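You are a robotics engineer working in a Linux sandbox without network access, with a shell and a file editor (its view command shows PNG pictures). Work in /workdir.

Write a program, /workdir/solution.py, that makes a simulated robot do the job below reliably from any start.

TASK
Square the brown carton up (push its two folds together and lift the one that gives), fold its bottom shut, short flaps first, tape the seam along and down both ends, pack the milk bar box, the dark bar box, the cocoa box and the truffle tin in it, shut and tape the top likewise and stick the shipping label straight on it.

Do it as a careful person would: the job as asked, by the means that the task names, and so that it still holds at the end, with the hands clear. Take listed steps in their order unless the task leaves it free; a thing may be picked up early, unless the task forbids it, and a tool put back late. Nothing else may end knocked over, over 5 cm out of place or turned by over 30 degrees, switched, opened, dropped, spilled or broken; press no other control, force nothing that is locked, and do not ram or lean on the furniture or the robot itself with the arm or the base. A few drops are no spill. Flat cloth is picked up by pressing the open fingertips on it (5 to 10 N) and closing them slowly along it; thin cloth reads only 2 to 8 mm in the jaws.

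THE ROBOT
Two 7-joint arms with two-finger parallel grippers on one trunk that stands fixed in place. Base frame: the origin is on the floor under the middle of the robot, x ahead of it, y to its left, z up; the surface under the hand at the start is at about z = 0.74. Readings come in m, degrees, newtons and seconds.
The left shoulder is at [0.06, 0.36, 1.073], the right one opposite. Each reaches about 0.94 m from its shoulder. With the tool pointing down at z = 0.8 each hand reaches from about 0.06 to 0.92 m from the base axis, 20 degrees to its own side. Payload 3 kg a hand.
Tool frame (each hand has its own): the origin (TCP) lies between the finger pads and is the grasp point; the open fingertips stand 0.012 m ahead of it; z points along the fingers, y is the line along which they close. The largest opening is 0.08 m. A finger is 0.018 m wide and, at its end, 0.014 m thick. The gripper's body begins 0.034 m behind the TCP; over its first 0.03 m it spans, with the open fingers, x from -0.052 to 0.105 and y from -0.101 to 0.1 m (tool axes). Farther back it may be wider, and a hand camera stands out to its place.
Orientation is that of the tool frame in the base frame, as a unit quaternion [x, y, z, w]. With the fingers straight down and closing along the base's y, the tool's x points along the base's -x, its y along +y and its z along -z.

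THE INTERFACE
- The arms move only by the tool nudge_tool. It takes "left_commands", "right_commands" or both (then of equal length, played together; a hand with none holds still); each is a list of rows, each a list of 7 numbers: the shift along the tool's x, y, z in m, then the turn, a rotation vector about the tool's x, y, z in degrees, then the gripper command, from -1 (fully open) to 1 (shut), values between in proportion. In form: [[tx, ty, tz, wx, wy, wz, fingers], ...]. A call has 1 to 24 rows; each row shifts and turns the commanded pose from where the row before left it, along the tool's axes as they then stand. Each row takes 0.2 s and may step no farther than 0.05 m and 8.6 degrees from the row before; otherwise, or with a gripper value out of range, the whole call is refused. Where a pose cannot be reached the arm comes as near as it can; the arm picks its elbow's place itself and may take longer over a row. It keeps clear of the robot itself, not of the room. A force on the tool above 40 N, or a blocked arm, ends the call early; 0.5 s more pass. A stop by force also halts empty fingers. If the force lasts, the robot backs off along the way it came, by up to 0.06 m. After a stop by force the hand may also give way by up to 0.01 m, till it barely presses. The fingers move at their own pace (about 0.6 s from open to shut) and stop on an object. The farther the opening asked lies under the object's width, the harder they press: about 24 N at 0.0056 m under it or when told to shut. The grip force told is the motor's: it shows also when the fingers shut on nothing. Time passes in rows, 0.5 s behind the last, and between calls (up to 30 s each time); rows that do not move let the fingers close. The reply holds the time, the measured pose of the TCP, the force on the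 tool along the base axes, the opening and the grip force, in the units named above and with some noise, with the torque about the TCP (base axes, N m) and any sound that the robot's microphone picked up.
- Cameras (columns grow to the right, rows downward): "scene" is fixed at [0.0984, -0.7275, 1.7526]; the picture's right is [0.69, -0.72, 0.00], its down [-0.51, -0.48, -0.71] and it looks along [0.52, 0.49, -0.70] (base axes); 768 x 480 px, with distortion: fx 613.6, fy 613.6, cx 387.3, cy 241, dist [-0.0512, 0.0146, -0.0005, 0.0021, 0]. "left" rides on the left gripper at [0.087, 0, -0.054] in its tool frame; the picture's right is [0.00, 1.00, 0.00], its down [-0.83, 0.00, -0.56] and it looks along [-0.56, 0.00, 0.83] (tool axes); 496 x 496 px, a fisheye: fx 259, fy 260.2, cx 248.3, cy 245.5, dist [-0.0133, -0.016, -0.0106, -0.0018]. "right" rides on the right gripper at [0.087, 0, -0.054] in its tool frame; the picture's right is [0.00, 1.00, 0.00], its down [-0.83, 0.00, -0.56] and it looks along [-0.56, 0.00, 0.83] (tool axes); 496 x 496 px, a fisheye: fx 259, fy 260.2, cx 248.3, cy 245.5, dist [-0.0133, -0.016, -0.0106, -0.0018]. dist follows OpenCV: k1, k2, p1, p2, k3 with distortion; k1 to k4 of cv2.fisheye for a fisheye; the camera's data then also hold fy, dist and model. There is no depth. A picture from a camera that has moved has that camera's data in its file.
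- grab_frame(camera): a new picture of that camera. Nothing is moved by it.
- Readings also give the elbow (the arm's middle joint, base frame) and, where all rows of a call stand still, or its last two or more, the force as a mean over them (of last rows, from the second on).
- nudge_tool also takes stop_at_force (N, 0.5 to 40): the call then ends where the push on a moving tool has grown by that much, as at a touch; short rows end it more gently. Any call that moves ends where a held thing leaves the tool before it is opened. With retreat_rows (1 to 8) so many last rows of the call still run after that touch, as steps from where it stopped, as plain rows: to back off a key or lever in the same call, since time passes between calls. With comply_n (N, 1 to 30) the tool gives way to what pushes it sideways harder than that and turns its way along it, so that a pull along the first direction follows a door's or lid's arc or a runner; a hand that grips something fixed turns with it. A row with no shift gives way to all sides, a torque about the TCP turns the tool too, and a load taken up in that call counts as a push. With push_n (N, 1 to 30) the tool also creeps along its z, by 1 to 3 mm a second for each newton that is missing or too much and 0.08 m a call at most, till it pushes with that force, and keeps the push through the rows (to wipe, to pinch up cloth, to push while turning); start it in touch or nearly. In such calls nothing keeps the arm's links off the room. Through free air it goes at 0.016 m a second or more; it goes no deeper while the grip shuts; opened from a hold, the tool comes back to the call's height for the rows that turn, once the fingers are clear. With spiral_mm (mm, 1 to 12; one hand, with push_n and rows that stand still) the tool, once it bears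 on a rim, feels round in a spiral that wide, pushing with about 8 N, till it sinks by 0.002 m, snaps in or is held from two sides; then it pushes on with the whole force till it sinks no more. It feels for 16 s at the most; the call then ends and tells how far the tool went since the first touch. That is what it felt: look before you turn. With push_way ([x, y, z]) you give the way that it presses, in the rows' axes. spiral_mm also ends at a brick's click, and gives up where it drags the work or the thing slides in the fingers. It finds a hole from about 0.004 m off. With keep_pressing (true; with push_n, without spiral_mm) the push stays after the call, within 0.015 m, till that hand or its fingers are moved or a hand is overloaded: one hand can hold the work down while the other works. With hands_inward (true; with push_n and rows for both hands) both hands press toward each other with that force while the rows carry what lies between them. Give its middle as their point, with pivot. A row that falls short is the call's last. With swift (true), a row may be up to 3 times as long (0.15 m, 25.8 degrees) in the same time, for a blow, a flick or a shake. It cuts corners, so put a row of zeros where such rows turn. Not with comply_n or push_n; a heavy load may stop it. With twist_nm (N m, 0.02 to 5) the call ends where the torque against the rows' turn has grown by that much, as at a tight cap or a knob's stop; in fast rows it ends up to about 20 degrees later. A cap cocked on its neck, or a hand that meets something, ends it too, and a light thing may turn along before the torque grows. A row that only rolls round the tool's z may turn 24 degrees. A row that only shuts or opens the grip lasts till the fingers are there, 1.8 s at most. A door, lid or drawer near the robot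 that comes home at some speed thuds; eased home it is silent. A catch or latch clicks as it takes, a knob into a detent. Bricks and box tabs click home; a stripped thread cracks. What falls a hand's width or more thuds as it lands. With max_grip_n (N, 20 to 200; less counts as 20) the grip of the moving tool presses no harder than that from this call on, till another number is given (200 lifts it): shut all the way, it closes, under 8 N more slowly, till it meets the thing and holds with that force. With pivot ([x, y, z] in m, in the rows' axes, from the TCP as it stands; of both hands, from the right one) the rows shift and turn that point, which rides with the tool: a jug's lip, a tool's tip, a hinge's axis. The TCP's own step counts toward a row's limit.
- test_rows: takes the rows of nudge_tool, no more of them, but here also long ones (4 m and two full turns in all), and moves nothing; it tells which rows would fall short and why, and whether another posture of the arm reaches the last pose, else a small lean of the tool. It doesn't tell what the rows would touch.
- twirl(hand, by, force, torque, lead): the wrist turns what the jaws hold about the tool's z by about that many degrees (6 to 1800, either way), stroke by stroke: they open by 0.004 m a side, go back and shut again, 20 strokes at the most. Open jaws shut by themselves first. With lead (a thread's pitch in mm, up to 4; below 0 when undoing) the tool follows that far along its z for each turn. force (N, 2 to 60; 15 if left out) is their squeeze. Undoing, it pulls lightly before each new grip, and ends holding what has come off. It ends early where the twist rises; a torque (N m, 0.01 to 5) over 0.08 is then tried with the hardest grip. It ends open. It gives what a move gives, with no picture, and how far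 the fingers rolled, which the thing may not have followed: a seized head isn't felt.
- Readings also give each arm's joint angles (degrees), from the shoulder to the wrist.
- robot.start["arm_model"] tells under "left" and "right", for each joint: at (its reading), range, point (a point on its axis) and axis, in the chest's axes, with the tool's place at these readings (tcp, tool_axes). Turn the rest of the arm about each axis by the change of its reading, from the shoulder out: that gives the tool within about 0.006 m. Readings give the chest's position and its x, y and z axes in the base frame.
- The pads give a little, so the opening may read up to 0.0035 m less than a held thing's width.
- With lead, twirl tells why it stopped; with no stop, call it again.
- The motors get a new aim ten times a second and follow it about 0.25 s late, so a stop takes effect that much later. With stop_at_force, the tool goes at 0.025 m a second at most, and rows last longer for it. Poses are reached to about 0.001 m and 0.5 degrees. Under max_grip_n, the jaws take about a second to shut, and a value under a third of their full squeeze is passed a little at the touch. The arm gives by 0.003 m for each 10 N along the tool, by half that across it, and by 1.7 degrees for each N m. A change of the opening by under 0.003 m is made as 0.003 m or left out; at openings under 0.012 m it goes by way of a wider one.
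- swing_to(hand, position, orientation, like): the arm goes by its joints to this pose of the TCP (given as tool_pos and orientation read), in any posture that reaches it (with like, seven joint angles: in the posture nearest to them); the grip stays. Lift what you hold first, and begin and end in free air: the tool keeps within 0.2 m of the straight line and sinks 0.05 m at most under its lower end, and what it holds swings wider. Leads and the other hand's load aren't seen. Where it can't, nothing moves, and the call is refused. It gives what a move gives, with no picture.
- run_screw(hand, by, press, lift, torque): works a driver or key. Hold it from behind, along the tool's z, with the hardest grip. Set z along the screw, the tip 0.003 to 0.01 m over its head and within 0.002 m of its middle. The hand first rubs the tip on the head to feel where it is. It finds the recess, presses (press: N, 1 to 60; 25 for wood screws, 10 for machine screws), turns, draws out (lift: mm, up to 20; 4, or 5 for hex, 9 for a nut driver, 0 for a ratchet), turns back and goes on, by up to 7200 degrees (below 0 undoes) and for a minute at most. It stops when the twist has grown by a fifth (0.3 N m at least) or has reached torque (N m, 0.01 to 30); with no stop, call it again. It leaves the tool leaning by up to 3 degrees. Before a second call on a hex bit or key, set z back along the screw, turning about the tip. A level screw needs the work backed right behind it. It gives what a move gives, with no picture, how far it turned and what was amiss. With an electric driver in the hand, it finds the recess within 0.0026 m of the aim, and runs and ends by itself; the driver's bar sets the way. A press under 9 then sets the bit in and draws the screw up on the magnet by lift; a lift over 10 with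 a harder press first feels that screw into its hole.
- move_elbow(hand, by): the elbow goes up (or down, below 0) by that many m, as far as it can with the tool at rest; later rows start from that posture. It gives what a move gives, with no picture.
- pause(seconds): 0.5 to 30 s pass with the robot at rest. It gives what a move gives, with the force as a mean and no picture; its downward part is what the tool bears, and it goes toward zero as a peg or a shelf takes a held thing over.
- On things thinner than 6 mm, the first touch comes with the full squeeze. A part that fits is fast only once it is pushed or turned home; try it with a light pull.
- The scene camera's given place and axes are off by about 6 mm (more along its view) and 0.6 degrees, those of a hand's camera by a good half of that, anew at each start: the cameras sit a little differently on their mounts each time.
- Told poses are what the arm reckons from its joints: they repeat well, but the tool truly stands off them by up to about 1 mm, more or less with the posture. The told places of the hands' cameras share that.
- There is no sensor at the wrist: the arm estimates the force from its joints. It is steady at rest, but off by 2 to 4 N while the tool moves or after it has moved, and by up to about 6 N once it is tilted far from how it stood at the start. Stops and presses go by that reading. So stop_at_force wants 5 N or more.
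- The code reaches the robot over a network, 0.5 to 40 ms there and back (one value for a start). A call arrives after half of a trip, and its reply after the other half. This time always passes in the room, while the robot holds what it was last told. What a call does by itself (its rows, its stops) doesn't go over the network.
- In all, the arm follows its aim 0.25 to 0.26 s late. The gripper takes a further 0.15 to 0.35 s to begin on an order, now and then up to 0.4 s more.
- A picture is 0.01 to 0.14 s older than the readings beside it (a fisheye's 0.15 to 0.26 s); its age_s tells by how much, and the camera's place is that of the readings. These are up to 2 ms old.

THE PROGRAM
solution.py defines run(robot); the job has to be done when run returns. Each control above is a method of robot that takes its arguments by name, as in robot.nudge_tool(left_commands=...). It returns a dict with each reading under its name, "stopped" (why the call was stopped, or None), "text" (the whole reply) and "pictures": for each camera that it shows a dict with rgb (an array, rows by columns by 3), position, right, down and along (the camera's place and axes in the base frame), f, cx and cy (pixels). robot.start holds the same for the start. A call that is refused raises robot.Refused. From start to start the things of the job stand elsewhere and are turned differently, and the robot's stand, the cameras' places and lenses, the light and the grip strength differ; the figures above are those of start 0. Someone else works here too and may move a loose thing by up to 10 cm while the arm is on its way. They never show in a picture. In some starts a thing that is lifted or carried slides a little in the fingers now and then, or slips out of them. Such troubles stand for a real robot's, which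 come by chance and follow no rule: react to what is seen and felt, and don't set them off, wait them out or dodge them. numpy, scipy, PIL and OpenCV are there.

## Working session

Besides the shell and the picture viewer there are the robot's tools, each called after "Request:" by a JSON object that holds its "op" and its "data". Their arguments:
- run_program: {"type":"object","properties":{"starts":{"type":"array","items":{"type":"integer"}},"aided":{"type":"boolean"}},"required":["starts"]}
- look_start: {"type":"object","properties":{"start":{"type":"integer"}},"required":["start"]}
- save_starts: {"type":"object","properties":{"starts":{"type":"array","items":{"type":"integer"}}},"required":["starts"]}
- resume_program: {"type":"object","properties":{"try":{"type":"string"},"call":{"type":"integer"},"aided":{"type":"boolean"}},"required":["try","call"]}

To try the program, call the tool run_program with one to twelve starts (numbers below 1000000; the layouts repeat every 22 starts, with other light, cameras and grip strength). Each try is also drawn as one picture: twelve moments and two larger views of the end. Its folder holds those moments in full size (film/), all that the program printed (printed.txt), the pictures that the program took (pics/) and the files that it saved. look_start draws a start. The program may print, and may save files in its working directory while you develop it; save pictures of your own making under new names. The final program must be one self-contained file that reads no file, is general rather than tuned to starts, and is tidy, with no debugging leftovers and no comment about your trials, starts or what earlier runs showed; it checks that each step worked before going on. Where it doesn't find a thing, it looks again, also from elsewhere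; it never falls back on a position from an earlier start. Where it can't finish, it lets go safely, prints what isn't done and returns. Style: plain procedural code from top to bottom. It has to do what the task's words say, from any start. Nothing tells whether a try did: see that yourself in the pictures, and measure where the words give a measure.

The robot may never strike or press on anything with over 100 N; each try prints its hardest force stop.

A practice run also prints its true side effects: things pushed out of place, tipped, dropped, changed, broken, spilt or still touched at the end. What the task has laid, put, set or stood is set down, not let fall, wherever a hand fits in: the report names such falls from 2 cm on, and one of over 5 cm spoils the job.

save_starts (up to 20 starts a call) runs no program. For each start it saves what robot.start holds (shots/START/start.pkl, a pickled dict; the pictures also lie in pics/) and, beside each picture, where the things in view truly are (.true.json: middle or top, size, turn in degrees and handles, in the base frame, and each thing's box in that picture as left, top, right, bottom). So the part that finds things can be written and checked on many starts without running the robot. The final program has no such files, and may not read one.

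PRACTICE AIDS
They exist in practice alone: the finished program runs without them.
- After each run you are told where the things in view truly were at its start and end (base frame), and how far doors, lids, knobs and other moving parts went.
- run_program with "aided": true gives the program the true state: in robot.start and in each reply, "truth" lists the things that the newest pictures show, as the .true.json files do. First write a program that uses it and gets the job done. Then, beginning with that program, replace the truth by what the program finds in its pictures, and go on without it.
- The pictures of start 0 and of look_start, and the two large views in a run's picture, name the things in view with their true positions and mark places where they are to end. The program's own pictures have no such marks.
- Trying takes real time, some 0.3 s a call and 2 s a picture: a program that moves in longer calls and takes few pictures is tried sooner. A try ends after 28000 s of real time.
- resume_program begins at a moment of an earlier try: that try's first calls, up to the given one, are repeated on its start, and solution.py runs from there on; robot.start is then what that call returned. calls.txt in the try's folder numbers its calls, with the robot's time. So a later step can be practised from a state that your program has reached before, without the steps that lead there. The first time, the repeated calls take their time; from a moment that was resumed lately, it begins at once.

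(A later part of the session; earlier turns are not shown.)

```bash
cd /workdir; sed -n 1,400p src/job.py
```

```text
# ---------------------------------------------------------------- the carton
# Its frame lies amid the walls: x along the long walls away from the robot, y to the left, z toward
# the flaps that are worked on. A flap's angle is 0 when it goes on straight from its wall, 90 when shut.

FLAT_SPOT = vec(0.65, -0.21)
LYING_PLACE = vec(0.68, -0.22, 30)
STANDING_PLACE = vec(0.67, -0.215, -45)
SHUT_PLACE = vec(0.685, -0.2, -18)
TURNED_PLACE = vec(0.65, -0.19, -5)
PACK_PLACE = vec(0.64, -0.163, -35)
ASIDE_PLACE = vec(0.65, -0.27, -35)


def centre_height(floored):
    return 0.0522 if floored else 0.126


def box_frame(place=None, raised=0.0):
    box = S['box']
    return upright(box['place'] if place is None else place, TABLE + centre_height(box['floored']) + raised)


def lying_frame(place, a):
    R = rot(Z, place[2]) @ np.column_stack([-Y, Z, -X])
    return vec(place[0], place[1], TABLE) + R @ vec(0.075 * cos(a), 0.0036 + 0.075 * sin(a), 0), R


def hinge(side):
    """The middle of the hinge of the flap on the wall whose outward normal is side."""
    return side * 0.112 + Z * 0.047 if side[0] else side * 0.0767 + Z * 0.051


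def rise(*hands):
    """Take the hands up above the carton, and nearer to the trunk where the arm would be stretched."""
    tops = {hand: at_height(S['aim'][hand], max(TABLE + S['ceiling'] + 0.03, S['aim'][hand][0][2])) for hand in hands}
    for hand in hands:
        for _ in range(6):
            if solve(hand, tops[hand], reading(hand, 'joint angles'), 0) is None:
                tops[hand] = shifted(tops[hand], -0.015 * X)
    go(**{hand: [top] for hand, top in tops.items()})


def stand_by(hand):
    """Take a hand out of the other's way."""
    rise(hand)
    travel(hand, (vec(0.5, 0.4 if hand == 'left' else -0.5, 1.08), axes(-Z, Y)))


def holds(hand, gap):
    return abs(reading(hand, 'finger_gap') - gap) < 0.004


def release(hand):
    set_jaws(**{hand: min(0.08, reading(hand, 'finger_gap') + 0.016)})
    del S['loads'][hand]
    go_one(hand, backed(S['aim'][hand], 0.01), shifted(backed(S['aim'][hand], 0.01), 0.09 * Z))


def set_down(hand, pose):
    """Lower what a hand holds onto the table at this pose and let go of it."""
    go_one(hand, shifted(pose, 0.03 * Z), step=0.03)
    go_one(hand, shifted(pose, -0.001 * Z), touch=8)
    release(hand)


def above(pose):
    return at_height(pose, max(TABLE + S['ceiling'] + 0.06, pose[0][2]))


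def in_turn(looks):
    """The looks, beginning with another one each time that the same trouble has come again."""
    return np.roll(looks, -S['repeats'], 0)


def watch(what, target, find):
    """Both hands withdraw and look at the target from their own sides; if find sees nothing, from elsewhere."""
    rise(*HANDS)
    S['jaws'].update(left=0.08, right=0.08)
    apart = [max(0, 0.2 - side * (S['aim'][hand][0][1] - target[1])) * side * Y for hand, side in zip(HANDS, (1, -1))]
    go_both([shifted(S['aim'][hand], by) for hand, by in zip(HANDS, apart)])
    for bearing, tilt in in_turn([(45, 42), (70, 40), (40, 52)]):
        for hand, side in zip(HANDS, (1, -1)):
            aim_camera(hand, target, -side * bearing, tilt, 0.45)
        found = find([picture(hand) for hand in HANDS])
        if found is not None:
            return found
    raise Trouble('%s is not to be seen' % what)


def peer(hand, what, looks, find):
    """One hand takes one look (x, y, bearing, tilt) at the table after another, until find sees the thing."""
    rise(hand)
    for x, y, bearing, tilt in in_turn(looks):
        aim_camera(hand, vec(x, y, TABLE), bearing, tilt, 0.4)
        found = find([picture(hand)])
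        if found is not None:
            return found
    raise Trouble('%s is not to be seen' % what)


def near(seen, place, distance, degrees):
    return seen is not None and np.linalg.norm(seen[:2] - place[:2]) < distance and abs(seen[2] - place[2]) < degrees


def look_at_carton(**expected):
    """Find the carton anew: on its side, as long as it has not been seen standing, else on its end."""
    def find(views):
        lying = S['lying'] and find_lying(views, *S['lying'])
        box = S['box'] if lying else find_box(views, S['box'])
        return box and (lying, box)

    S['box'].update(expected)
    middle = vec(0.69, -0.25) if S['lying'] else S['box']['place'][:2]
    S['lying'], S['box'] = watch('the carton', vec(*middle, TABLE + min(S['ceiling'] / 2, 0.126 - 0.06 * S['box']['floored'])), find)


def approach(pair, opening):
    """Both hands go above their poses."""
    top = TABLE + S['ceiling'] + 0.04
    S['jaws'].update(left=opening, right=opening)
    for hand, pose in reversed(list(zip(HANDS, pair))):
        travel(hand, at_height(pose, max(top, pose[0][2])))


# ---------------------------------------------------------------- squaring the carton up

def slide_flat(start, goal):
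    """Drag the flat carton under the right hand's fingertips; it turns only as long as it slides, so to and fro."""
    def press(place, height):
        return on(upright(place), (vec(0, -0.075, 0.012 + height), axes(-Z, -X)))

    stand_by('left')
    travel('right', press(start, 0.12))
    go_one('right', press(start, 0.03))
    if not go_one('right', press(start, 0.004), touch=6):
        height = S['at']['right'][0][2] - TABLE - 0.012 - 0.003
        shares = span(0, 1, 4 / max(abs(goal[2] - start[2]), 1))[1:-1]
        way = [start + (goal - start) * k + 0.012 * (-1) ** i * X for i, k in enumerate(shares)]
        go_one('right', *[press(place, height) for place in [start, *way, goal]], step=0.01, turn=2)
        log('drag', dev('right'), '%.4f' % height)  # DEV
        S['lying'] = goal, S['lying'][1]


def fold_poses(place, a, rock=0.0, apart=0.0, below=0.012, raised=0.0):
    """Fingers against the two folds of the lying carton, opened to the angle a and rocked on its corner."""
    board = 0.0036
    corner = vec(-0.11, board * max(cos(rock), cos(a - rock) if rock > 17 else 0))
    left = corner + 0.22 * vec(cos(rock), sin(rock))
    right = corner + 0.15 * vec(-cos(a - rock), sin(a - rock))
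    out = board * max(sin(a - rock), sin(rock)) + apart + 0.009
    frame = upright(place, TABLE + raised)
    return [on(frame, (vec(0, left[0] + out, left[1] - board + 0.013), axes(-Z, X))),
            on(frame, (vec(0, right[0] - out, max(0.001, right[1] - below) + 0.012), axes(-Z, -X)))]


def open_flat(flat):
    """Push the two folds together, lift the one that gives and open the carton past square."""
    def folds(*where, place=flat, **how):
        return [shifted(pose, up * Z) for pose, up in zip(fold_poses(place, *where, **how), ups)]

    def opening(a):
        squeeze, below = np.interp(a, [8, 20, 40, 60], [S['squeeze'], 0.009, 0.006, 0.002]), np.interp(a, [26, 45], [0.007, 0.012])
        return folds(a, max(0, a - 47), -squeeze, below)

    def easing(a):
        return folds(a, max(0, a - 49), np.interp(a, [45, 56], [0.015, -0.002]), raised=np.interp(a, [66, 72], [0.001, 0.003]),
                     place=flat + (LYING_PLACE - flat) * min((96 - a) / 24, 1))

    approach(fold_poses(flat, 0, apart=0.012, raised=0.1), 0.08)
    go_both(fold_poses(flat, 0, apart=0.012, raised=0.035))
    seen = find_lying([picture(hand) for hand in HANDS], *S['lying'])
    expect(seen and near(seen[0], flat, 0.01, 3), 'the flat carton is not where it was')
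    go_both(fold_poses(flat, 0, apart=0.012, raised=0.01), step=0.01)
    go_both(fold_poses(flat, 0, apart=0.012, raised=-0.003), step=0.003)
    ups = [S['at'][hand][0][2] - TABLE - 0.013 + gap for hand, gap in zip(HANDS, (0.0005, 0.001))]  # felt on the table
    log('felt', np.array(ups) * 1e3, dev('left'), dev('right'))  # DEV
    expect(max(ups) < 0.004, 'the fingers do not get down beside the folds')
    S['ceiling'] = 0.27
    try:
        go_both(folds(0, apart=0.012, raised=0.0005), folds(0), step=0.003)
        go_both(opening(2), step=0.002)
        go_both(*[opening(a) for a in np.r_[span(2, 26, 1.1), span(29, 96, 3)]])
        go_both(*[easing(a) for a in np.r_[span(96, 72, 1.5), span(70, 45, 2)]])
    except Trouble:
        S['squeeze'] -= 0.001
        go_both([shifted(S['aim'][hand], side * 0.05 * Y + 0.002 * Z) for hand, side in zip(HANDS, (1, -1))], step=0.01)
        raise
    S['squeeze'] = min(S['squeeze'] + 0.001, 0.0175)  # in case that no fold gave
    S['ceiling'], S['lying'] = 0.14, (LYING_PLACE, 41)


def flap_pinch(side, a, along, lean=0, bend=0):
    """Jaws on the rim of the left (side 1) or right (-1) long flap, bent outward by bend."""
    B = rot(X, -side * bend)
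    root = vec(side * 0.075 * cos(a) + along, side * 0.075 * sin(a), 0.051)
    return root + B @ vec(0, side * 0.0018, 0.063), B @ rot(Y, lean) @ axes(-Z, Y)


def check_pinch(*hands):
    for hand in hands:
        expect(0.0012 < reading(hand, 'finger_gap') < 0.007, 'the %s jaws do not hold the flap' % hand)


def stand_up(place, a):
    """Take the lying carton by its upper bottom flap and stand it on its top flaps."""
    start, end = lying_frame(place, a), upright(STANDING_PLACE, TABLE + 0.126)
    pinch = flap_pinch(1, a, -0.075 * cos(a))
    entry = on(start, (pinch[0], rot(X, -12) @ pinch[1]))
    stand_by('left')
    S['jaws']['right'] = 0.05
    travel('right', shifted(backed(entry, 0.07), 0.2 * Z), like=(-37, 27, 18, 151, 129, 82, -93))
    go_one('right', backed(entry, 0.06), entry, step=0.02)
    set_jaws(right=0)
    check_pinch('right')
    S['ceiling'] = 0.26
    way = []
    for k in span(0, 1, 0.067)[1:]:
        R = rot(Z, (STANDING_PLACE[2] + 90 - place[2]) * k) @ rot(start[1][:, 0], -90 * k) @ start[1]
        height = 0.127 * sin(90 * k) + (0.075 * sin(a) + 0.004) * cos(90 * k) + 0.012
        way.append(on(at_height((start[0] + (end[0] - start[0]) * k, R), TABLE + height), pinch))
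    go_one('right', *way)
    check_pinch('right')
    go_one('right', on(end, pinch), step=0.003)
    set_jaws(right=0.03)
    S['box']['a'] = a + 9


def erect():
    """Bring the flat carton to where both hands reach its folds, open it and stand it up."""
    for _ in range(12):
        if not S['lying']:
            return
        place, a = S['lying']
        S['ceiling'] = max(0.08, 0.04 + 0.15 * sin(a))
        goal = vec(*FLAT_SPOT, np.clip(place[2], 5, 12))
        if a > 25:
            stand_up(place, a)
        elif near(place, goal, 0.012, 8):
            open_flat(place)
        else:
            slide_flat(place, goal)
        look_at_carton()
    raise Trouble('the carton does not come to stand')


def long_pinches(frame, a, bends=(0, 0)):
    return [on(frame, flap_pinch(side, a, -side * 0.075, -side * 22, bend)) for side, bend in zip((1, -1), bends)]


def pinch_long_flaps():
    pair = long_pinches(box_frame(), S['box']['a'], -S['box']['flaps'][2:])
    approach([backed(pose, 0.05) for pose in pair], 0.04)
    go_both([backed(pose, 0.05) for pose in pair])
    go_both(pair, step=0.02)
    set_jaws(left=0, right=0)
    check_pinch(*HANDS)


def slide_by_flaps(place, a, bends=(0, 0), raised=0.0):
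    start = S['box']['place']
    go_both(*[long_pinches(box_frame(start + (place - start) * k, raised), a, bends) for k in span(0, 1, 0.1)],
            long_pinches(box_frame(place), a, bends))
    S['box']['place'] = place


def splay_long_flaps(bends):
    """Bend the pinched flaps outward, so that they stay out of the way, and let go of them."""
    frame, a = box_frame(), S['box']['a']
    start, rest = -S['box']['flaps'][2:], 0.556 * (bends - 10)
    go_both(*[long_pinches(frame, a, start + (bends - start) * k) for k in span(0, 1, 0.08)])
    go_both(*[long_pinches(frame, a, bends + (rest - bends) * k) for k in span(0, 1, 0.2)])
    S['box']['flaps'][2:] = -rest
    release_flaps()


def release_flaps():
    set_jaws(left=0.04, right=0.04)
    go_both([backed(S['aim'][hand], 0.05) for hand in HANDS])


def slide_carton(place):
    pinch_long_flaps()
    slide_by_flaps(place, S['box']['a'], -S['box']['flaps'][2:])
    release_flaps()
    look_at_carton()
    expect(near(S['box']['place'], place, 0.015, 6), 'the carton has not come along')


def set_square():
    """Fold the walls past square, so that they spring back to it, and bring the carton to where it is shut."""
    pinch_long_flaps()
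    frame = box_frame(raised=0.004)
    go_both(*[long_pinches(frame, a) for a in span(S['box']['a'], 135, 3)])
    call('pause', seconds=5)
    go_both(*[long_pinches(frame, a) for a in span(135, 89, 4)])
    S['box']['a'] = 89
    slide_by_flaps(SHUT_PLACE, 89, raised=0.004)
    check_pinch(*HANDS)
    splay_long_flaps(vec(62, 62))
    look_at_carton()
    expect(abs(S['box']['a'] - 90) < 7, 'the carton is not square')


# ---------------------------------------------------------------- folding the flaps

def flap_push(side, angle, lean, radius, out=0.0, face=1):
    """Fingers, leaning outward, against a flap's outer (1) or inner (-1) face, or its rim where that comes first."""
    along, normal = cos(angle) * Z - sin(angle) * side, face * (cos(angle) * side + sin(angle) * Z)
    z, x = -cos(lean) * Z - sin(lean) * side, cos(lean) * side - sin(lean) * Z
    if face * (angle + lean) < 0:
        tip = hinge(side) + 0.075 * along + 0.0018 * normal + face * 0.009 * x + (0.075 - radius) * z
    else:
        tip = hinge(side) + radius * along + normal * (0.0018 + 0.009 * abs(x @ normal))
    return on(box_frame(), (tip - 0.012 * z + face * out * side, axes(z, np.cross(z, x))))


def fold_short_flaps():
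    """Both hands crease the short flaps well past shut, so that they stay low."""
    def pair(angle, out=0.0):
        radius = np.interp(angle, [30, 130], [0.06, 0.044])
        return [flap_push(-X, angle, np.interp(angle, [-20, 20], [10, 22]), radius, out), flap_push(X, angle, 0, radius, out)]

    start = min(S['box']['flaps'][:2].min(), -5)
    approach(pair(start, 0.012), 0.05)
    go_both(pair(start, 0.012), step=0.02)
    go_both(*[pair(angle) for angle in span(start, 135, 5)])
    go_both(*[pair(angle) for angle in span(135, 55, 10)])
    look_at_carton(flaps=np.r_[65, 65, S['box']['flaps'][2:]])
    expect(S['box']['flaps'][:2].min() > 18, 'a short flap stands up')


def fold_long_flaps():
    """The right hand holds the short flaps down while the left folds its long flap; then the right folds its own."""
    def push(side, angle, out=0.0):
        pose = flap_push(side, angle, np.interp(angle, [-10, 70], [10, 30]), np.interp(angle, [45, 120], [0.058, 0.03]), out)
        return shifted(pose, -0.025 * box_frame()[1][:, 0])

    def hold(height):
        return on(box_frame(), (vec(0, -0.05, height + 0.012), axes(-Z, -X)))

    left, right = np.minimum(S['box']['flaps'][2:], -10)
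    approach([push(Y, left, 0.015), hold(0.14)], 0.06)
    S['jaws']['right'] = 0.08
    go_both([push(Y, left, 0.015), hold(0.09)], step=0.02)
    go_one('right', hold(0.044), step=0.01)
    go_one('left', *[push(Y, angle) for angle in span(left, 90, 5)], shifted(push(Y, 90), -0.002 * Z))
    outside = push(-Y, right, 0.025)
    go_one('right', hold(0.14), at_height(outside, hold(0.14)[0][2]), outside, step=0.03)
    go_one('right', *[push(-Y, angle) for angle in span(right, 90, 5)])
    call('pause', seconds=2)
    go_both(*[(push(Y, angle), push(-Y, angle)) for angle in span(90, 30, 10)], (push(Y, 30, 0.04), push(-Y, 30, 0.04)))
    look_at_carton(flaps=vec(85, 85, 48, 48))
    expect(S['box']['flaps'][2:].min() > 33, 'a long flap stands up')
    S['bare'] = set(range(18))


# ---------------------------------------------------------------- taping
# The gun's frame: x toward its nose, y toward the roll's side, z along the roller's axle.

GUN_GRASP = vec(-0.037, -0.016, 0.002), axes(vec(sin(16), 0, -cos(16)), Y)
GUN_POSTURE = (-10, 32, 9, 93, 85, 61, 46)
# How it may lie, by its roll from lying on its side plate: the height of its middle and the rise of its nose.
GUN_LIES = {0: (0.029, 0), 180: (0.027, 4), -90: (0.049, 20), 90: (0.045, 7), 270: (0.077, -36)}
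RIGHTING_PLACE = vec(0.73, -0.62, -25)
HUB, ROLLER = vec(0.038, 0.01, 0), vec(0.1415, -0.0505, 0)
CORNER = 0.012 * math.pi / 2
SEAM = 0.2272
END_STRETCHES = np.array([(0.006, 0.015), (0.026, 0.036), (0.046, 0.049)])


def gun_frame(place, lie=0):
    height, rise = GUN_LIES[lie]
    return on(upright(place, TABLE + height), (np.zeros(3), rot(Y, -rise) @ rot(X, lie)))


def gun_parking():
    """Where the gun is out of the way of the work: its own place, if that is far enough to the right."""
    home = S['gun_home']
    return home if home[1] < -0.575 else vec(home[0], -0.63, 0)


def gun_grasp(place):
    return on(gun_frame(place), GUN_GRASP)


def look_at_gun():
    looks = [(0.75, -0.6, 0, 22), (0.8, -0.42, 0, 22), (0.87, -0.3, 180, 0), (0.83, -0.62, 180, 0), (0.62, -0.5, 0, 10),
             (0.72, -0.8, 0, 35), (0.87, -0.45, 180, 0)]
    if S['gun']:
        looks.insert(0, (*np.clip(S['gun'][0][:2], (0.62, -0.68), (0.8, -0.25)), 0, 22))
    S['gun'] = peer('right', 'the tape gun', looks, lambda views: find_gun(views, S['gun']))


def gun_lies_at(place, distance, degrees):
    return S['gun'] is not None and S['gun'][1] == 0 and near(S['gun'][0], place, distance, degrees)


def is_free(pose, opening=0.05):
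```

```bash
cd /workdir; sed -n 400,800p src/job.py
```

```text
def is_free(pose, opening=0.05):
    """Can the right hand get down to this pose, clear of the carton, the gun's nose and a handle that stands up?"""
    frame = gun_frame(*S['gun'])
    solids = [(on(frame, (vec(0.13, -0.04, 0), np.eye(3))), vec(0.024, 0.024, 0.028))]
    if S['gun'][1] % 180:
        solids.append((on(frame, (vec(-0.089, -0.016, 0), np.eye(3))), vec(0.07, 0.02, 0.025)))
    if not S['lying']:
        solids.append((upright(S['box']['place']), vec(0.12, 0.085, centre_height(S['box']['floored']) + 0.06)))
    return (clearance(placed(pose, hand_points(opening)), solids + solids_near(None, S['goods'], None)) > 0.005
            and all(posture('right', backed(pose, by), 0.4) is not None for by in (0, 0.12)))


def get_over(pose):
    """The right hand goes over a pose, above the carton's height or as near to that as it reaches."""
    tops = [blend(above(pose), pose, k) for k in span(0, 1, 0.1)]
    travel('right', next((top for top in tops if posture('right', top, 0.4) is not None), pose))


def grip_gun(grasp, thickness=0.0215):
    """Shut the right jaws on the gun by this grasp; False if it is not where it was, or is not caught."""
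    place, lie = S['gun']
    pose = on(gun_frame(place, lie), grasp)
    S['jaws']['right'] = thickness + 0.0285
    get_over(backed(pose, 0.12))
    go_one('right', backed(pose, 0.12), backed(pose, 0.05))
    seen, support = fit([picture('right')], 'red', gun_shape(lie), place, vec(0.02, 0.02, 12))
    log('gun hover', ((seen - place) * [1e3, 1e3, 1]).round(1), 'q%.2f' % support)  # DEV
    if support > (0.3 if lie % 180 else 0.6) and near(seen, place, 0.015, 8):
        pose = on(gun_frame(seen, lie), grasp)
        if go_one('right', backed(pose, 0.04), pose, touch=10):
            set_jaws(right=0)
            log('gun grip', dev('right'))  # DEV
            if holds('right', thickness):
                S['loads']['right'], S['gun'] = pose, None
                return True
            set_jaws(right=thickness + 0.0285)
    go_one('right', backed(S['aim']['right'], 0.06))
    return False


def poke(*ways):
    """Bring the shut right fingertips, as upright as they can be, to the start of one of the ways; returns their poses along it."""
    for pitch, yaw in grid((0, 20, 40, 52, 62), (160, 90, 0, 130, 180)):
        R = rot(Z, yaw) @ rot(Y, pitch) @ axes(-Z, Y)
        for way in ways:
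            poses = [(spot + 0.009 * sin(pitch) * Z - 0.012 * R[:, 2], R) for spot in way]
            if is_free(poses[0], 0.004):
                log('poke', way[0], pitch, yaw)  # DEV
                S['jaws']['right'] = 0.004
                get_over(backed(poses[0], 0.06))
                go_one('right', shifted(poses[0], 0.015 * Z), step=0.03)
                return poses
    raise Trouble('the tape gun lies where it cannot be taken')


def pull_gun():
    """Drag a gun that the jaws cannot get at, under the fingertips, to the open part of the table."""
    place, lie = S['gun']
    start = vec(*placed(gun_frame(place, lie), vec(0.035, -0.003, 0))[:2], TABLE + 0.057)
    goal = vec(0.725 + 0.055 * cos(place[2]), -0.58 + 0.03 * sin(place[2]), start[2])
    way = poke([start, np.minimum(start, (0.84, -0.56, 1)), goal])
    if not go_one('right', shifted(way[0], -0.018 * Z), touch=6):
        height = S['at']['right'][0][2] - 0.007
        go_one('right', *[at_height(pose, height) for pose in way], step=0.01)
        log('pulled', dev('right'))  # DEV
        S['gun'] = place + goal - start, lie


def push_gun():
    """Push a gun that stands on its edge sideways, if it can be done toward the open part of the table."""
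    frame = gun_frame(*S['gun'])
    top = placed(frame, HUB) + 0.03 * Z
    side = frame[1][:, 2] * np.sign(frame[1][:, 2] @ (vec(0.74, -0.62, 0) - top))
    go_one('right', *poke(*[(top - 0.062 * way, top + 0.045 * way) for way in (side, -side)]), step=0.01)


def tip_gun():
    """Take a gun that stands on its edge by its roll, roller or handle, slide it to the open part of the table and tip it onto its plate.

    False if the hand cannot get at it."""
    def tipped(yaw, angle):
        frame = gun_frame(RIGHTING_PLACE + yaw * Z, lie)
        foot, R = vec(*placed(frame, HUB - 0.027 * Z)[:2], TABLE), rot(np.cross(frame[1][:, 2], Z), angle)
        return on((foot + R @ (frame[0] - foot) + 0.002 * Z, R @ frame[1]), grasp)

    def works(yaw):
        return (placed(tipped(yaw, 45), hand_points(0.08))[:, 2].min() > TABLE + 0.005
                and all(posture('right', pose, 0.6) is not None for pose in (tipped(yaw, 45), backed(tipped(yaw, 45), 0.06), tipped(yaw, 0))))

    frame, lie = gun_frame(*S['gun']), S['gun'][1]
    for part, pitch, way in grid(range(3), (0, 20, -20, 40, -40, 58, -58), (1, -1)):
        z = rot(Z, pitch) @ -frame[1][2]
        spot, thickness = [(HUB - 0.04 * z, 0.0515), (ROLLER, 0.0515), (vec(-0.11, -0.016, 0), 0.0335)][part]
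        grasp = spot, axes(z, way * Z)
        yaw = next(filter(works, (0, 45, -45, 90, -90, 180)), None) if is_free(on(frame, grasp), thickness + 0.0285) else None
        if yaw is not None:
            break
    else:
        return False
    log('tip', pitch, yaw, part, way)  # DEV
    if grip_gun(grasp, thickness):
        go_one('right', *route('right', tipped(yaw, 0))[0], step=0.02, turn=5)
        go_one('right', *[tipped(yaw, angle) for angle in span(0, 45, 5)], step=0.01)
        set_jaws(right=0.08)
        del S['loads']['right']
        go_one('right', backed(S['aim']['right'], 0.06), step=0.02)
    return True


def right_gun():
    """Lift a gun that lies amiss by its butt, so that it swings down between the pads, and tip it over its nose onto its plate.

    False if the hand cannot get at the butt."""
    def grasp(way, pitch):
        return vec(-0.138, -0.016, 0.002 * face), axes(vec(sin(pitch), 0, -face * cos(pitch)), way * Y)

    def leaning(spot, lean):
        return on(upright(RIGHTING_PLACE), (spot, axes(vec(sin(lean), 0, -cos(lean)), way * Y)))

    def tipping(slope):
        nose = vec(0.1535, -0.016, np.interp(slope, [20, 50], [0.003, -0.003]))
        return leaning(nose + rot(Y, slope) @ vec(-0.2915, 0, 0.028), np.interp(slope, [5, 45], [0, 30]))

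    face = cos(S['gun'][1])
    for pitch, way in grid((0, 25, -25), (face, -face)):
        pose = on(gun_frame(*S['gun']), grasp(way, pitch))
        if is_free(pose) and posture('right', shifted(pose, 0.3 * Z), 0.4) is not None:
            break
    else:
        return False
    log('right', pitch, way)  # DEV
    if grip_gun(grasp(way, pitch)):
        go_one('right', shifted(S['aim']['right'], 0.3 * Z), step=0.02)
        travel('right', leaning(vec(-0.13, 0, 0.335), -25))
        hang_off()  # DEV
        travel('right', shifted(tipping(85), 0.035 * Z))
        hang_off()  # DEV
        go_one('right', *[tipping(slope) for slope in span(85, 0, 3)], step=0.02)
        hang_off()  # DEV
        S['gun'] = RIGHTING_PLACE, 0
        release('right')
    return True


def take_gun():
    for _ in range(9):
        look_at_gun()
        place, lie = S['gun']
        apart = S['lying'] or place[1] < -0.52
        if lie % 180:
            if not tip_gun():
                push_gun()
        elif apart and lie == 0 and is_free(gun_grasp(place)):
            if grip_gun(GUN_GRASP):
                go_one('right', shifted(S['aim']['right'], 0.03 * Z), step=0.01)
                expect(holds('right', 0.0215), 'the tape gun has slipped')
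                return
        elif not (apart and right_gun()):
            pull_gun()
    raise Trouble('the tape gun could not be taken')


def carry_gun(pose, like=None):
    """Bring the gun over or under a pose of the hand, keeping it low over the table."""
    hull = (brick((-0.153, -0.063, -0.029), (0.153, 0.063, 0.029)) - GUN_GRASP[0]) @ GUN_GRASP[1]
    way = [S['aim']['right']] + route('right', pose, like)[0]
    way = [blend(a, b, k) for a, b in zip(way, way[1:]) for k in (0.5, 1)]
    go_one('right', *[at_height(pose, TABLE + 0.03 - (hull @ pose[1][2]).min()) for pose in way], step=0.03)


def lay_gun(place):
    carry_gun(gun_grasp(place))
    set_down('right', gun_grasp(place))
    S['gun'] = place, 0
    look_at_gun()
    expect(gun_lies_at(place, 0.03, 20), 'the tape gun does not lie where it should')


def check_gun():
    """The left hand looks whether the handle is still at its place between the right pads."""
    def shape(x):
        p, R = on(GUN_GRASP, (vec(x[0], 0, x[1]), rot(Y, x[2])))
        return [placed(S['at']['right'], (gun_handle() - p) @ R)]

    aim_camera('left', shape(np.zeros(3))[0].mean(0), -45, 60, 0.33)
    slide, support = fit([picture('left')], 'red', shape, np.zeros(3), vec(0.01, 0.01, 5))
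    log('sits', (slide * [1e3, 1e3, 1]).round(1), 'q%.2f' % support)  # DEV
    expect(support > 0.5 and np.linalg.norm(slide[:2]) < 0.009 and abs(slide[2]) < 6, 'the tape gun has slid in the jaws')


def roller_pose(run, slope, press):
    """The hand's pose with the roller pressed on the seam, run from the far top edge, the nose down by slope."""
    radius = 0.012 - press
    turned = 90 * (np.clip(run / CORNER, 0, 1) + np.clip((run - CORNER - SEAM) / CORNER, 0, 1))
    along = np.clip(run - CORNER, 0, SEAM)
    down = max(-run, run - 2 * CORNER - SEAM, 0)
    roller = vec(SEAM / 2 - along + radius * cos(turned), 0, 0.0528 - down + radius * sin(turned))
    R = rot(Y, slope) @ rot(X, 90)
    return on(on(box_frame(), (roller - R @ ROLLER, R)), GUN_GRASP)


def roll_on(stretch, start, end, slope, press, most, more):
    """Roll over a stretch, and again with more press until its tape is heard to run; returns the press to go on with."""
    for trial in np.arange(press, most + 1e-4, more):
        S['heard'] = ''
        go_one('right', roller_pose(start, slope, trial), roller_pose(end, slope, trial), step=0.004)
        S['bare'] -= set(sorted(S['bare'], key=lambda other: abs(other - stretch - 0.1))[:S['heard'].count('rip')])
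        if stretch not in S['bare']:
            S.setdefault('rolls', []).append('%.0f%s' % (trial * 1000, '*' * (S['heard'].count('rip') - 1) + 'S' * ('snap' in S['heard'])))  # DEV
            return trial
    S.setdefault('rolls', []).append('-')  # DEV
    return press


def run_tape():
    """The left hand holds the flaps shut while the right runs the gun up the far wall, along the seam and down."""
    frame = box_frame()

    def end_hold(height):
        return on(frame, (vec(-0.08, 0, height) + rot(Y, -25) @ vec(0, 0, 0.0158), rot(Y, -25) @ axes(-Z, Y)))

    def side_hold(height, out=0.05):
        R = rot(X, -35) @ axes(-Z, X)
        return on(frame, (vec(-0.03, out, height + 0.005) - 0.012 * R[:, 2], R))

    ready = roller_pose(-0.049, 78, -0.025)
    aside = shifted(ready, frame[1] @ vec(-0.03, -0.2, 0.04))
    upended = vec(0.72, -0.6, TABLE + 0.23), ready[1]
    carry_gun(upended, GUN_POSTURE)
    go_one('right', aside, step=0.03)
    travel('right', aside, like=GUN_POSTURE)
    go_one('right', shifted(ready, frame[1] @ vec(0, -0.1, 0)), ready, step=0.03)
    settle('right')
    S['jaws']['left'] = 0.06
    check_gun()
    travel('left', end_hold(0.15))
    go_one('left', end_hold(0.11))
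    go_one('left', end_hold(0.052), step=0.008)
    S['jaws']['left'] = 0.03
    go_one('left', end_hold(0.052), end_hold(0.047), step=0.001)
    log('hold', dev('left'))  # DEV
    gun_off()  # DEV
    S['bare'], press = set(range(18)), 0.007
    for i, (start, end) in enumerate(reversed(END_STRETCHES)):
        press = roll_on(i, -end, -start, 78, press, 0.024, 0.003)
    go_one('right', *[roller_pose(run, 78, -0.001) for run in span(-0.004, CORNER + 0.002, 0.003)], step=0.004)
    press = 0.0025
    marks = CORNER + np.linspace(0, SEAM, 13)
    for i, (start, end) in enumerate(zip(marks, marks[1:])):
        press = roll_on(3 + i, start + 0.005, end - 0.005, 70, press, 0.0115, 0.002)
        if i == 3:
            go_one('left', end_hold(0.075), step=0.01)
            S['jaws']['left'] = 0.06
            go_one('left', shifted(end_hold(0.08), 0.1 * frame[1][:, 1]), side_hold(0.08, 0.09), side_hold(0.06))
            go_one('left', side_hold(0.043), step=0.004)
            log('side hold', dev('left'))  # DEV
    edge = CORNER + SEAM
    go_one('right', *[roller_pose(edge - 0.004, slope, -0.002) for slope in span(70, 6, 4)])
    go_one('right', *[roller_pose(run, 6, -0.002) for run in span(edge, edge + CORNER + 0.003, 0.003)])
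    press = 0.003
    for i, (start, end) in enumerate(edge + CORNER + END_STRETCHES):
        press = roll_on(15 + i, start, end, 6, press, 0.016, 0.002)
    gun_off()  # DEV
    S['heard'] = ''
    end -= 0.004
    go_one('right', *[roller_pose(end, slope, 0.003) for slope in span(6, 30, 4)])
    for slope in span(34, 58, 4):
        go_one('right', roller_pose(end, slope, 0.003), turn=4)
        if 'snap' in S['heard']:
            break
    log('cut', slope, S['heard'], ' '.join(S.pop('rolls')))  # DEV
    away = roller_pose(end, slope, -0.02)
    go_one('right', away, shifted(away, 0.08 * Z), step=0.02)
    go_one('left', side_hold(0.07), step=0.01)
    stand_by('left')
    go_one('right', shifted(roller_pose(edge, 70, -0.06), frame[1] @ vec(0.05, -0.2, 0)), upended)


def tape_seam():
    rest = S['gun_home'] if S['box']['floored'] else gun_parking()
    if S['bare'] or not gun_lies_at(rest, 0.03, 20):
        take_gun()
        if S['bare']:
            run_tape()
        lay_gun(rest)
    look_at_carton(flaps=vec(90, 90, 90, 90))
    aim_camera('left', box_frame()[0], S['box']['place'][2] - 27, 42, 0.45)
    S['bare'] = S['bare'] & {0, 1, 2} | bare_stretches(picture('left'))
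    expect(not S['bare'], 'the tape does not hold all along')


# ---------------------------------------------------------------- turning the carton over

def turn_over():
    """Clamp the long walls between both hands' fingertips and roll the carton onto its taped bottom."""
    start = S['box']['place']

    def clamp(angle, press=0.004, lift=0.02, tilt=None):
        place = start + (TURNED_PLACE - start) * angle / 180
        height = 0.1136 * sin(angle) + max(0.126 * cos(angle), -0.053 * cos(angle)) + lift
        frame = on(upright(place, TABLE + height), (np.zeros(3), rot(Y, angle)))
        tilt = np.interp(angle, [20, 160], [10, -10]) if tilt is None else tilt
        pair = []
        for side in (1, -1):
            z, x = -side * cos(tilt) * Y - sin(tilt) * Z, side * sin(tilt) * Y - cos(tilt) * Z
            edge = 0.009 * np.sign(tilt)
            tip = vec(0, side * (0.0785 - press), edge - 0.008) + edge * x
            pair.append(on(frame, (tip - 0.012 * z, axes(z, np.cross(z, x)))))
        return pair

    if S['box']['floored']:
        return
    wide = clamp(0, -0.03, 0)
    S['jaws'].update(left=0.08, right=0.08)
    for hand, pose, like in zip(HANDS, wide, ((18, 60, 13, 66, 61, 68, -119), (-9, 22, 2, 128, 89, 61, -147))):
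        travel(hand, shifted(backed(pose, 0.02), 0.2 * Z), like=like)
    go_both(wide)
    go_both(clamp(0, lift=0), step=0.004)
    log('clamp', dev('left'), dev('right'))  # DEV
    go_both(clamp(0), step=0.005)
    go_both(*[clamp(angle) for angle in span(0, 180, 4.5)])
    go_both(*[clamp(180, tilt=tilt) for tilt in span(-10, -25, 2)])
    go_both(clamp(180, lift=0.001, tilt=-25), step=0.004)
    go_both(clamp(180, -0.02, 0.001, -25), step=0.005)
    go_both([backed(S['aim'][hand], 0.04) for hand in HANDS])
    S['ceiling'] = 0.2
    look_at_carton(place=TURNED_PLACE, floored=True, flaps=vec(0, 0, 0, 0))
    if near(S['box']['place'], start, 0.015, 5):
        S['box'].update(floored=False, flaps=vec(90, 90, 90, 90))
        raise Trouble('the carton has not come along')


def open_top():
    """Bring the carton to where the left hand can fill it and bend its top flaps outward."""
    def pair(angle, out=0.0):
        return [flap_push(side, angle, lean, 0.055, out, -1) for side, lean in ((-X, 22), (X, 0))]

    pinch_long_flaps()
    slide_by_flaps(PACK_PLACE, S['box']['a'])
    splay_long_flaps(vec(62, 80))
    look_at_carton()
    approach(pair(0, 0.012), 0.05)
    go_both(pair(0, 0.012), step=0.02)
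    go_both(*[pair(angle) for angle in span(0, -90, 6)])
    go_both(*[pair(angle) for angle in span(-90, -30, 10)])
    look_at_carton(flaps=np.r_[-44, -44, S['box']['flaps'][2:]])
    expect(S['box']['flaps'].max() < -18, 'a top flap is in the way')


# ---------------------------------------------------------------- the goods

GOOD_TINTS = {'milk bar box': 'green', 'dark bar box': 'blue', 'cocoa box': 'orange', 'truffle tin': 'red'}
GOODS = tuple(GOOD_TINTS)
# How each is packed: the grasp's pitch, place and depth, then its place, droop and roll in the carton.
PACKING = {'milk bar box': (29, -0.47, 0.002, vec(0.061, -0.016, 0.0072), 13, 18),
           'dark bar box': (29, -0.47, 0.002, vec(-0.061, -0.016, 0.0072), 13, -18),
           'cocoa box': (34, -0.69, 0.002, vec(0, -0.011, 0.0036), 24, 0),
           'truffle tin': (20, 0.0, 0.006, vec(0, -0.007, 0.0036), 0, 0)}


def half_size(name):
    return vec(0.0285, 0.0285, 0.0185) if 'tin' in name else vec(0.045, 0.026, 0.018)


def width(name):
    return 2 * S['halves'][name][1]


def good_frame(name, place):
    """The frame amid a good's underside. If it is propped on something, its place goes on with its rise, pitch and roll."""
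    up, pitch, roll = np.r_[place[3:], 0, 0, 0][:3]
    R, half = rot(Y, pitch) @ rot(X, roll), S['halves'][name][2]
    return on(upright(place, TABLE + half + up), (-half * R[:, 2], R))


def block(low, high, pitch=0.012):
    """Points all over the faces of a block."""
    points = grid(*[span(a, b, pitch) for a, b in zip(low, high)])
    return points[((points == low) | (points == high)).any(1)]


def hand_points(opening):
    parts = [block((-0.02, -0.101, -0.1), (0.02, 0.101, -0.034), 0.02), block((-0.052, -0.016, -0.078), (-0.028, 0.016, -0.042)),
             block((0.069, -0.013, -0.082), (0.105, 0.013, -0.048)), block((-0.045, -0.045, -0.2), (0.045, 0.045, -0.107), 0.03)]
    for z in span(-0.034, 0.012, 0.008):
        out = opening / 2 + np.interp(z, [-0.02, -0.006, 0.012], [0.026, 0.017, 0.014])
        parts.append([(x, side * y, z) for x in (-0.01, 0.01) for y in (opening / 2, out) for side in (1, -1)])
    return np.vstack(parts)


def clearance(points, solids):
    """The least distance of the points from the solids, each a frame with half sizes."""
    least = 1.0
    for (p, R), half in solids:
        over = np.abs((points - p) @ R) - half
        least = min(least, (np.linalg.norm(np.maximum(over, 0), axis=1) + np.minimum(over.max(1), 0)).min())
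    return least


def solids_near(name, goods, carton):
    """What the hand has to keep clear of at a good: the other goods, the feeder and the open carton."""
```

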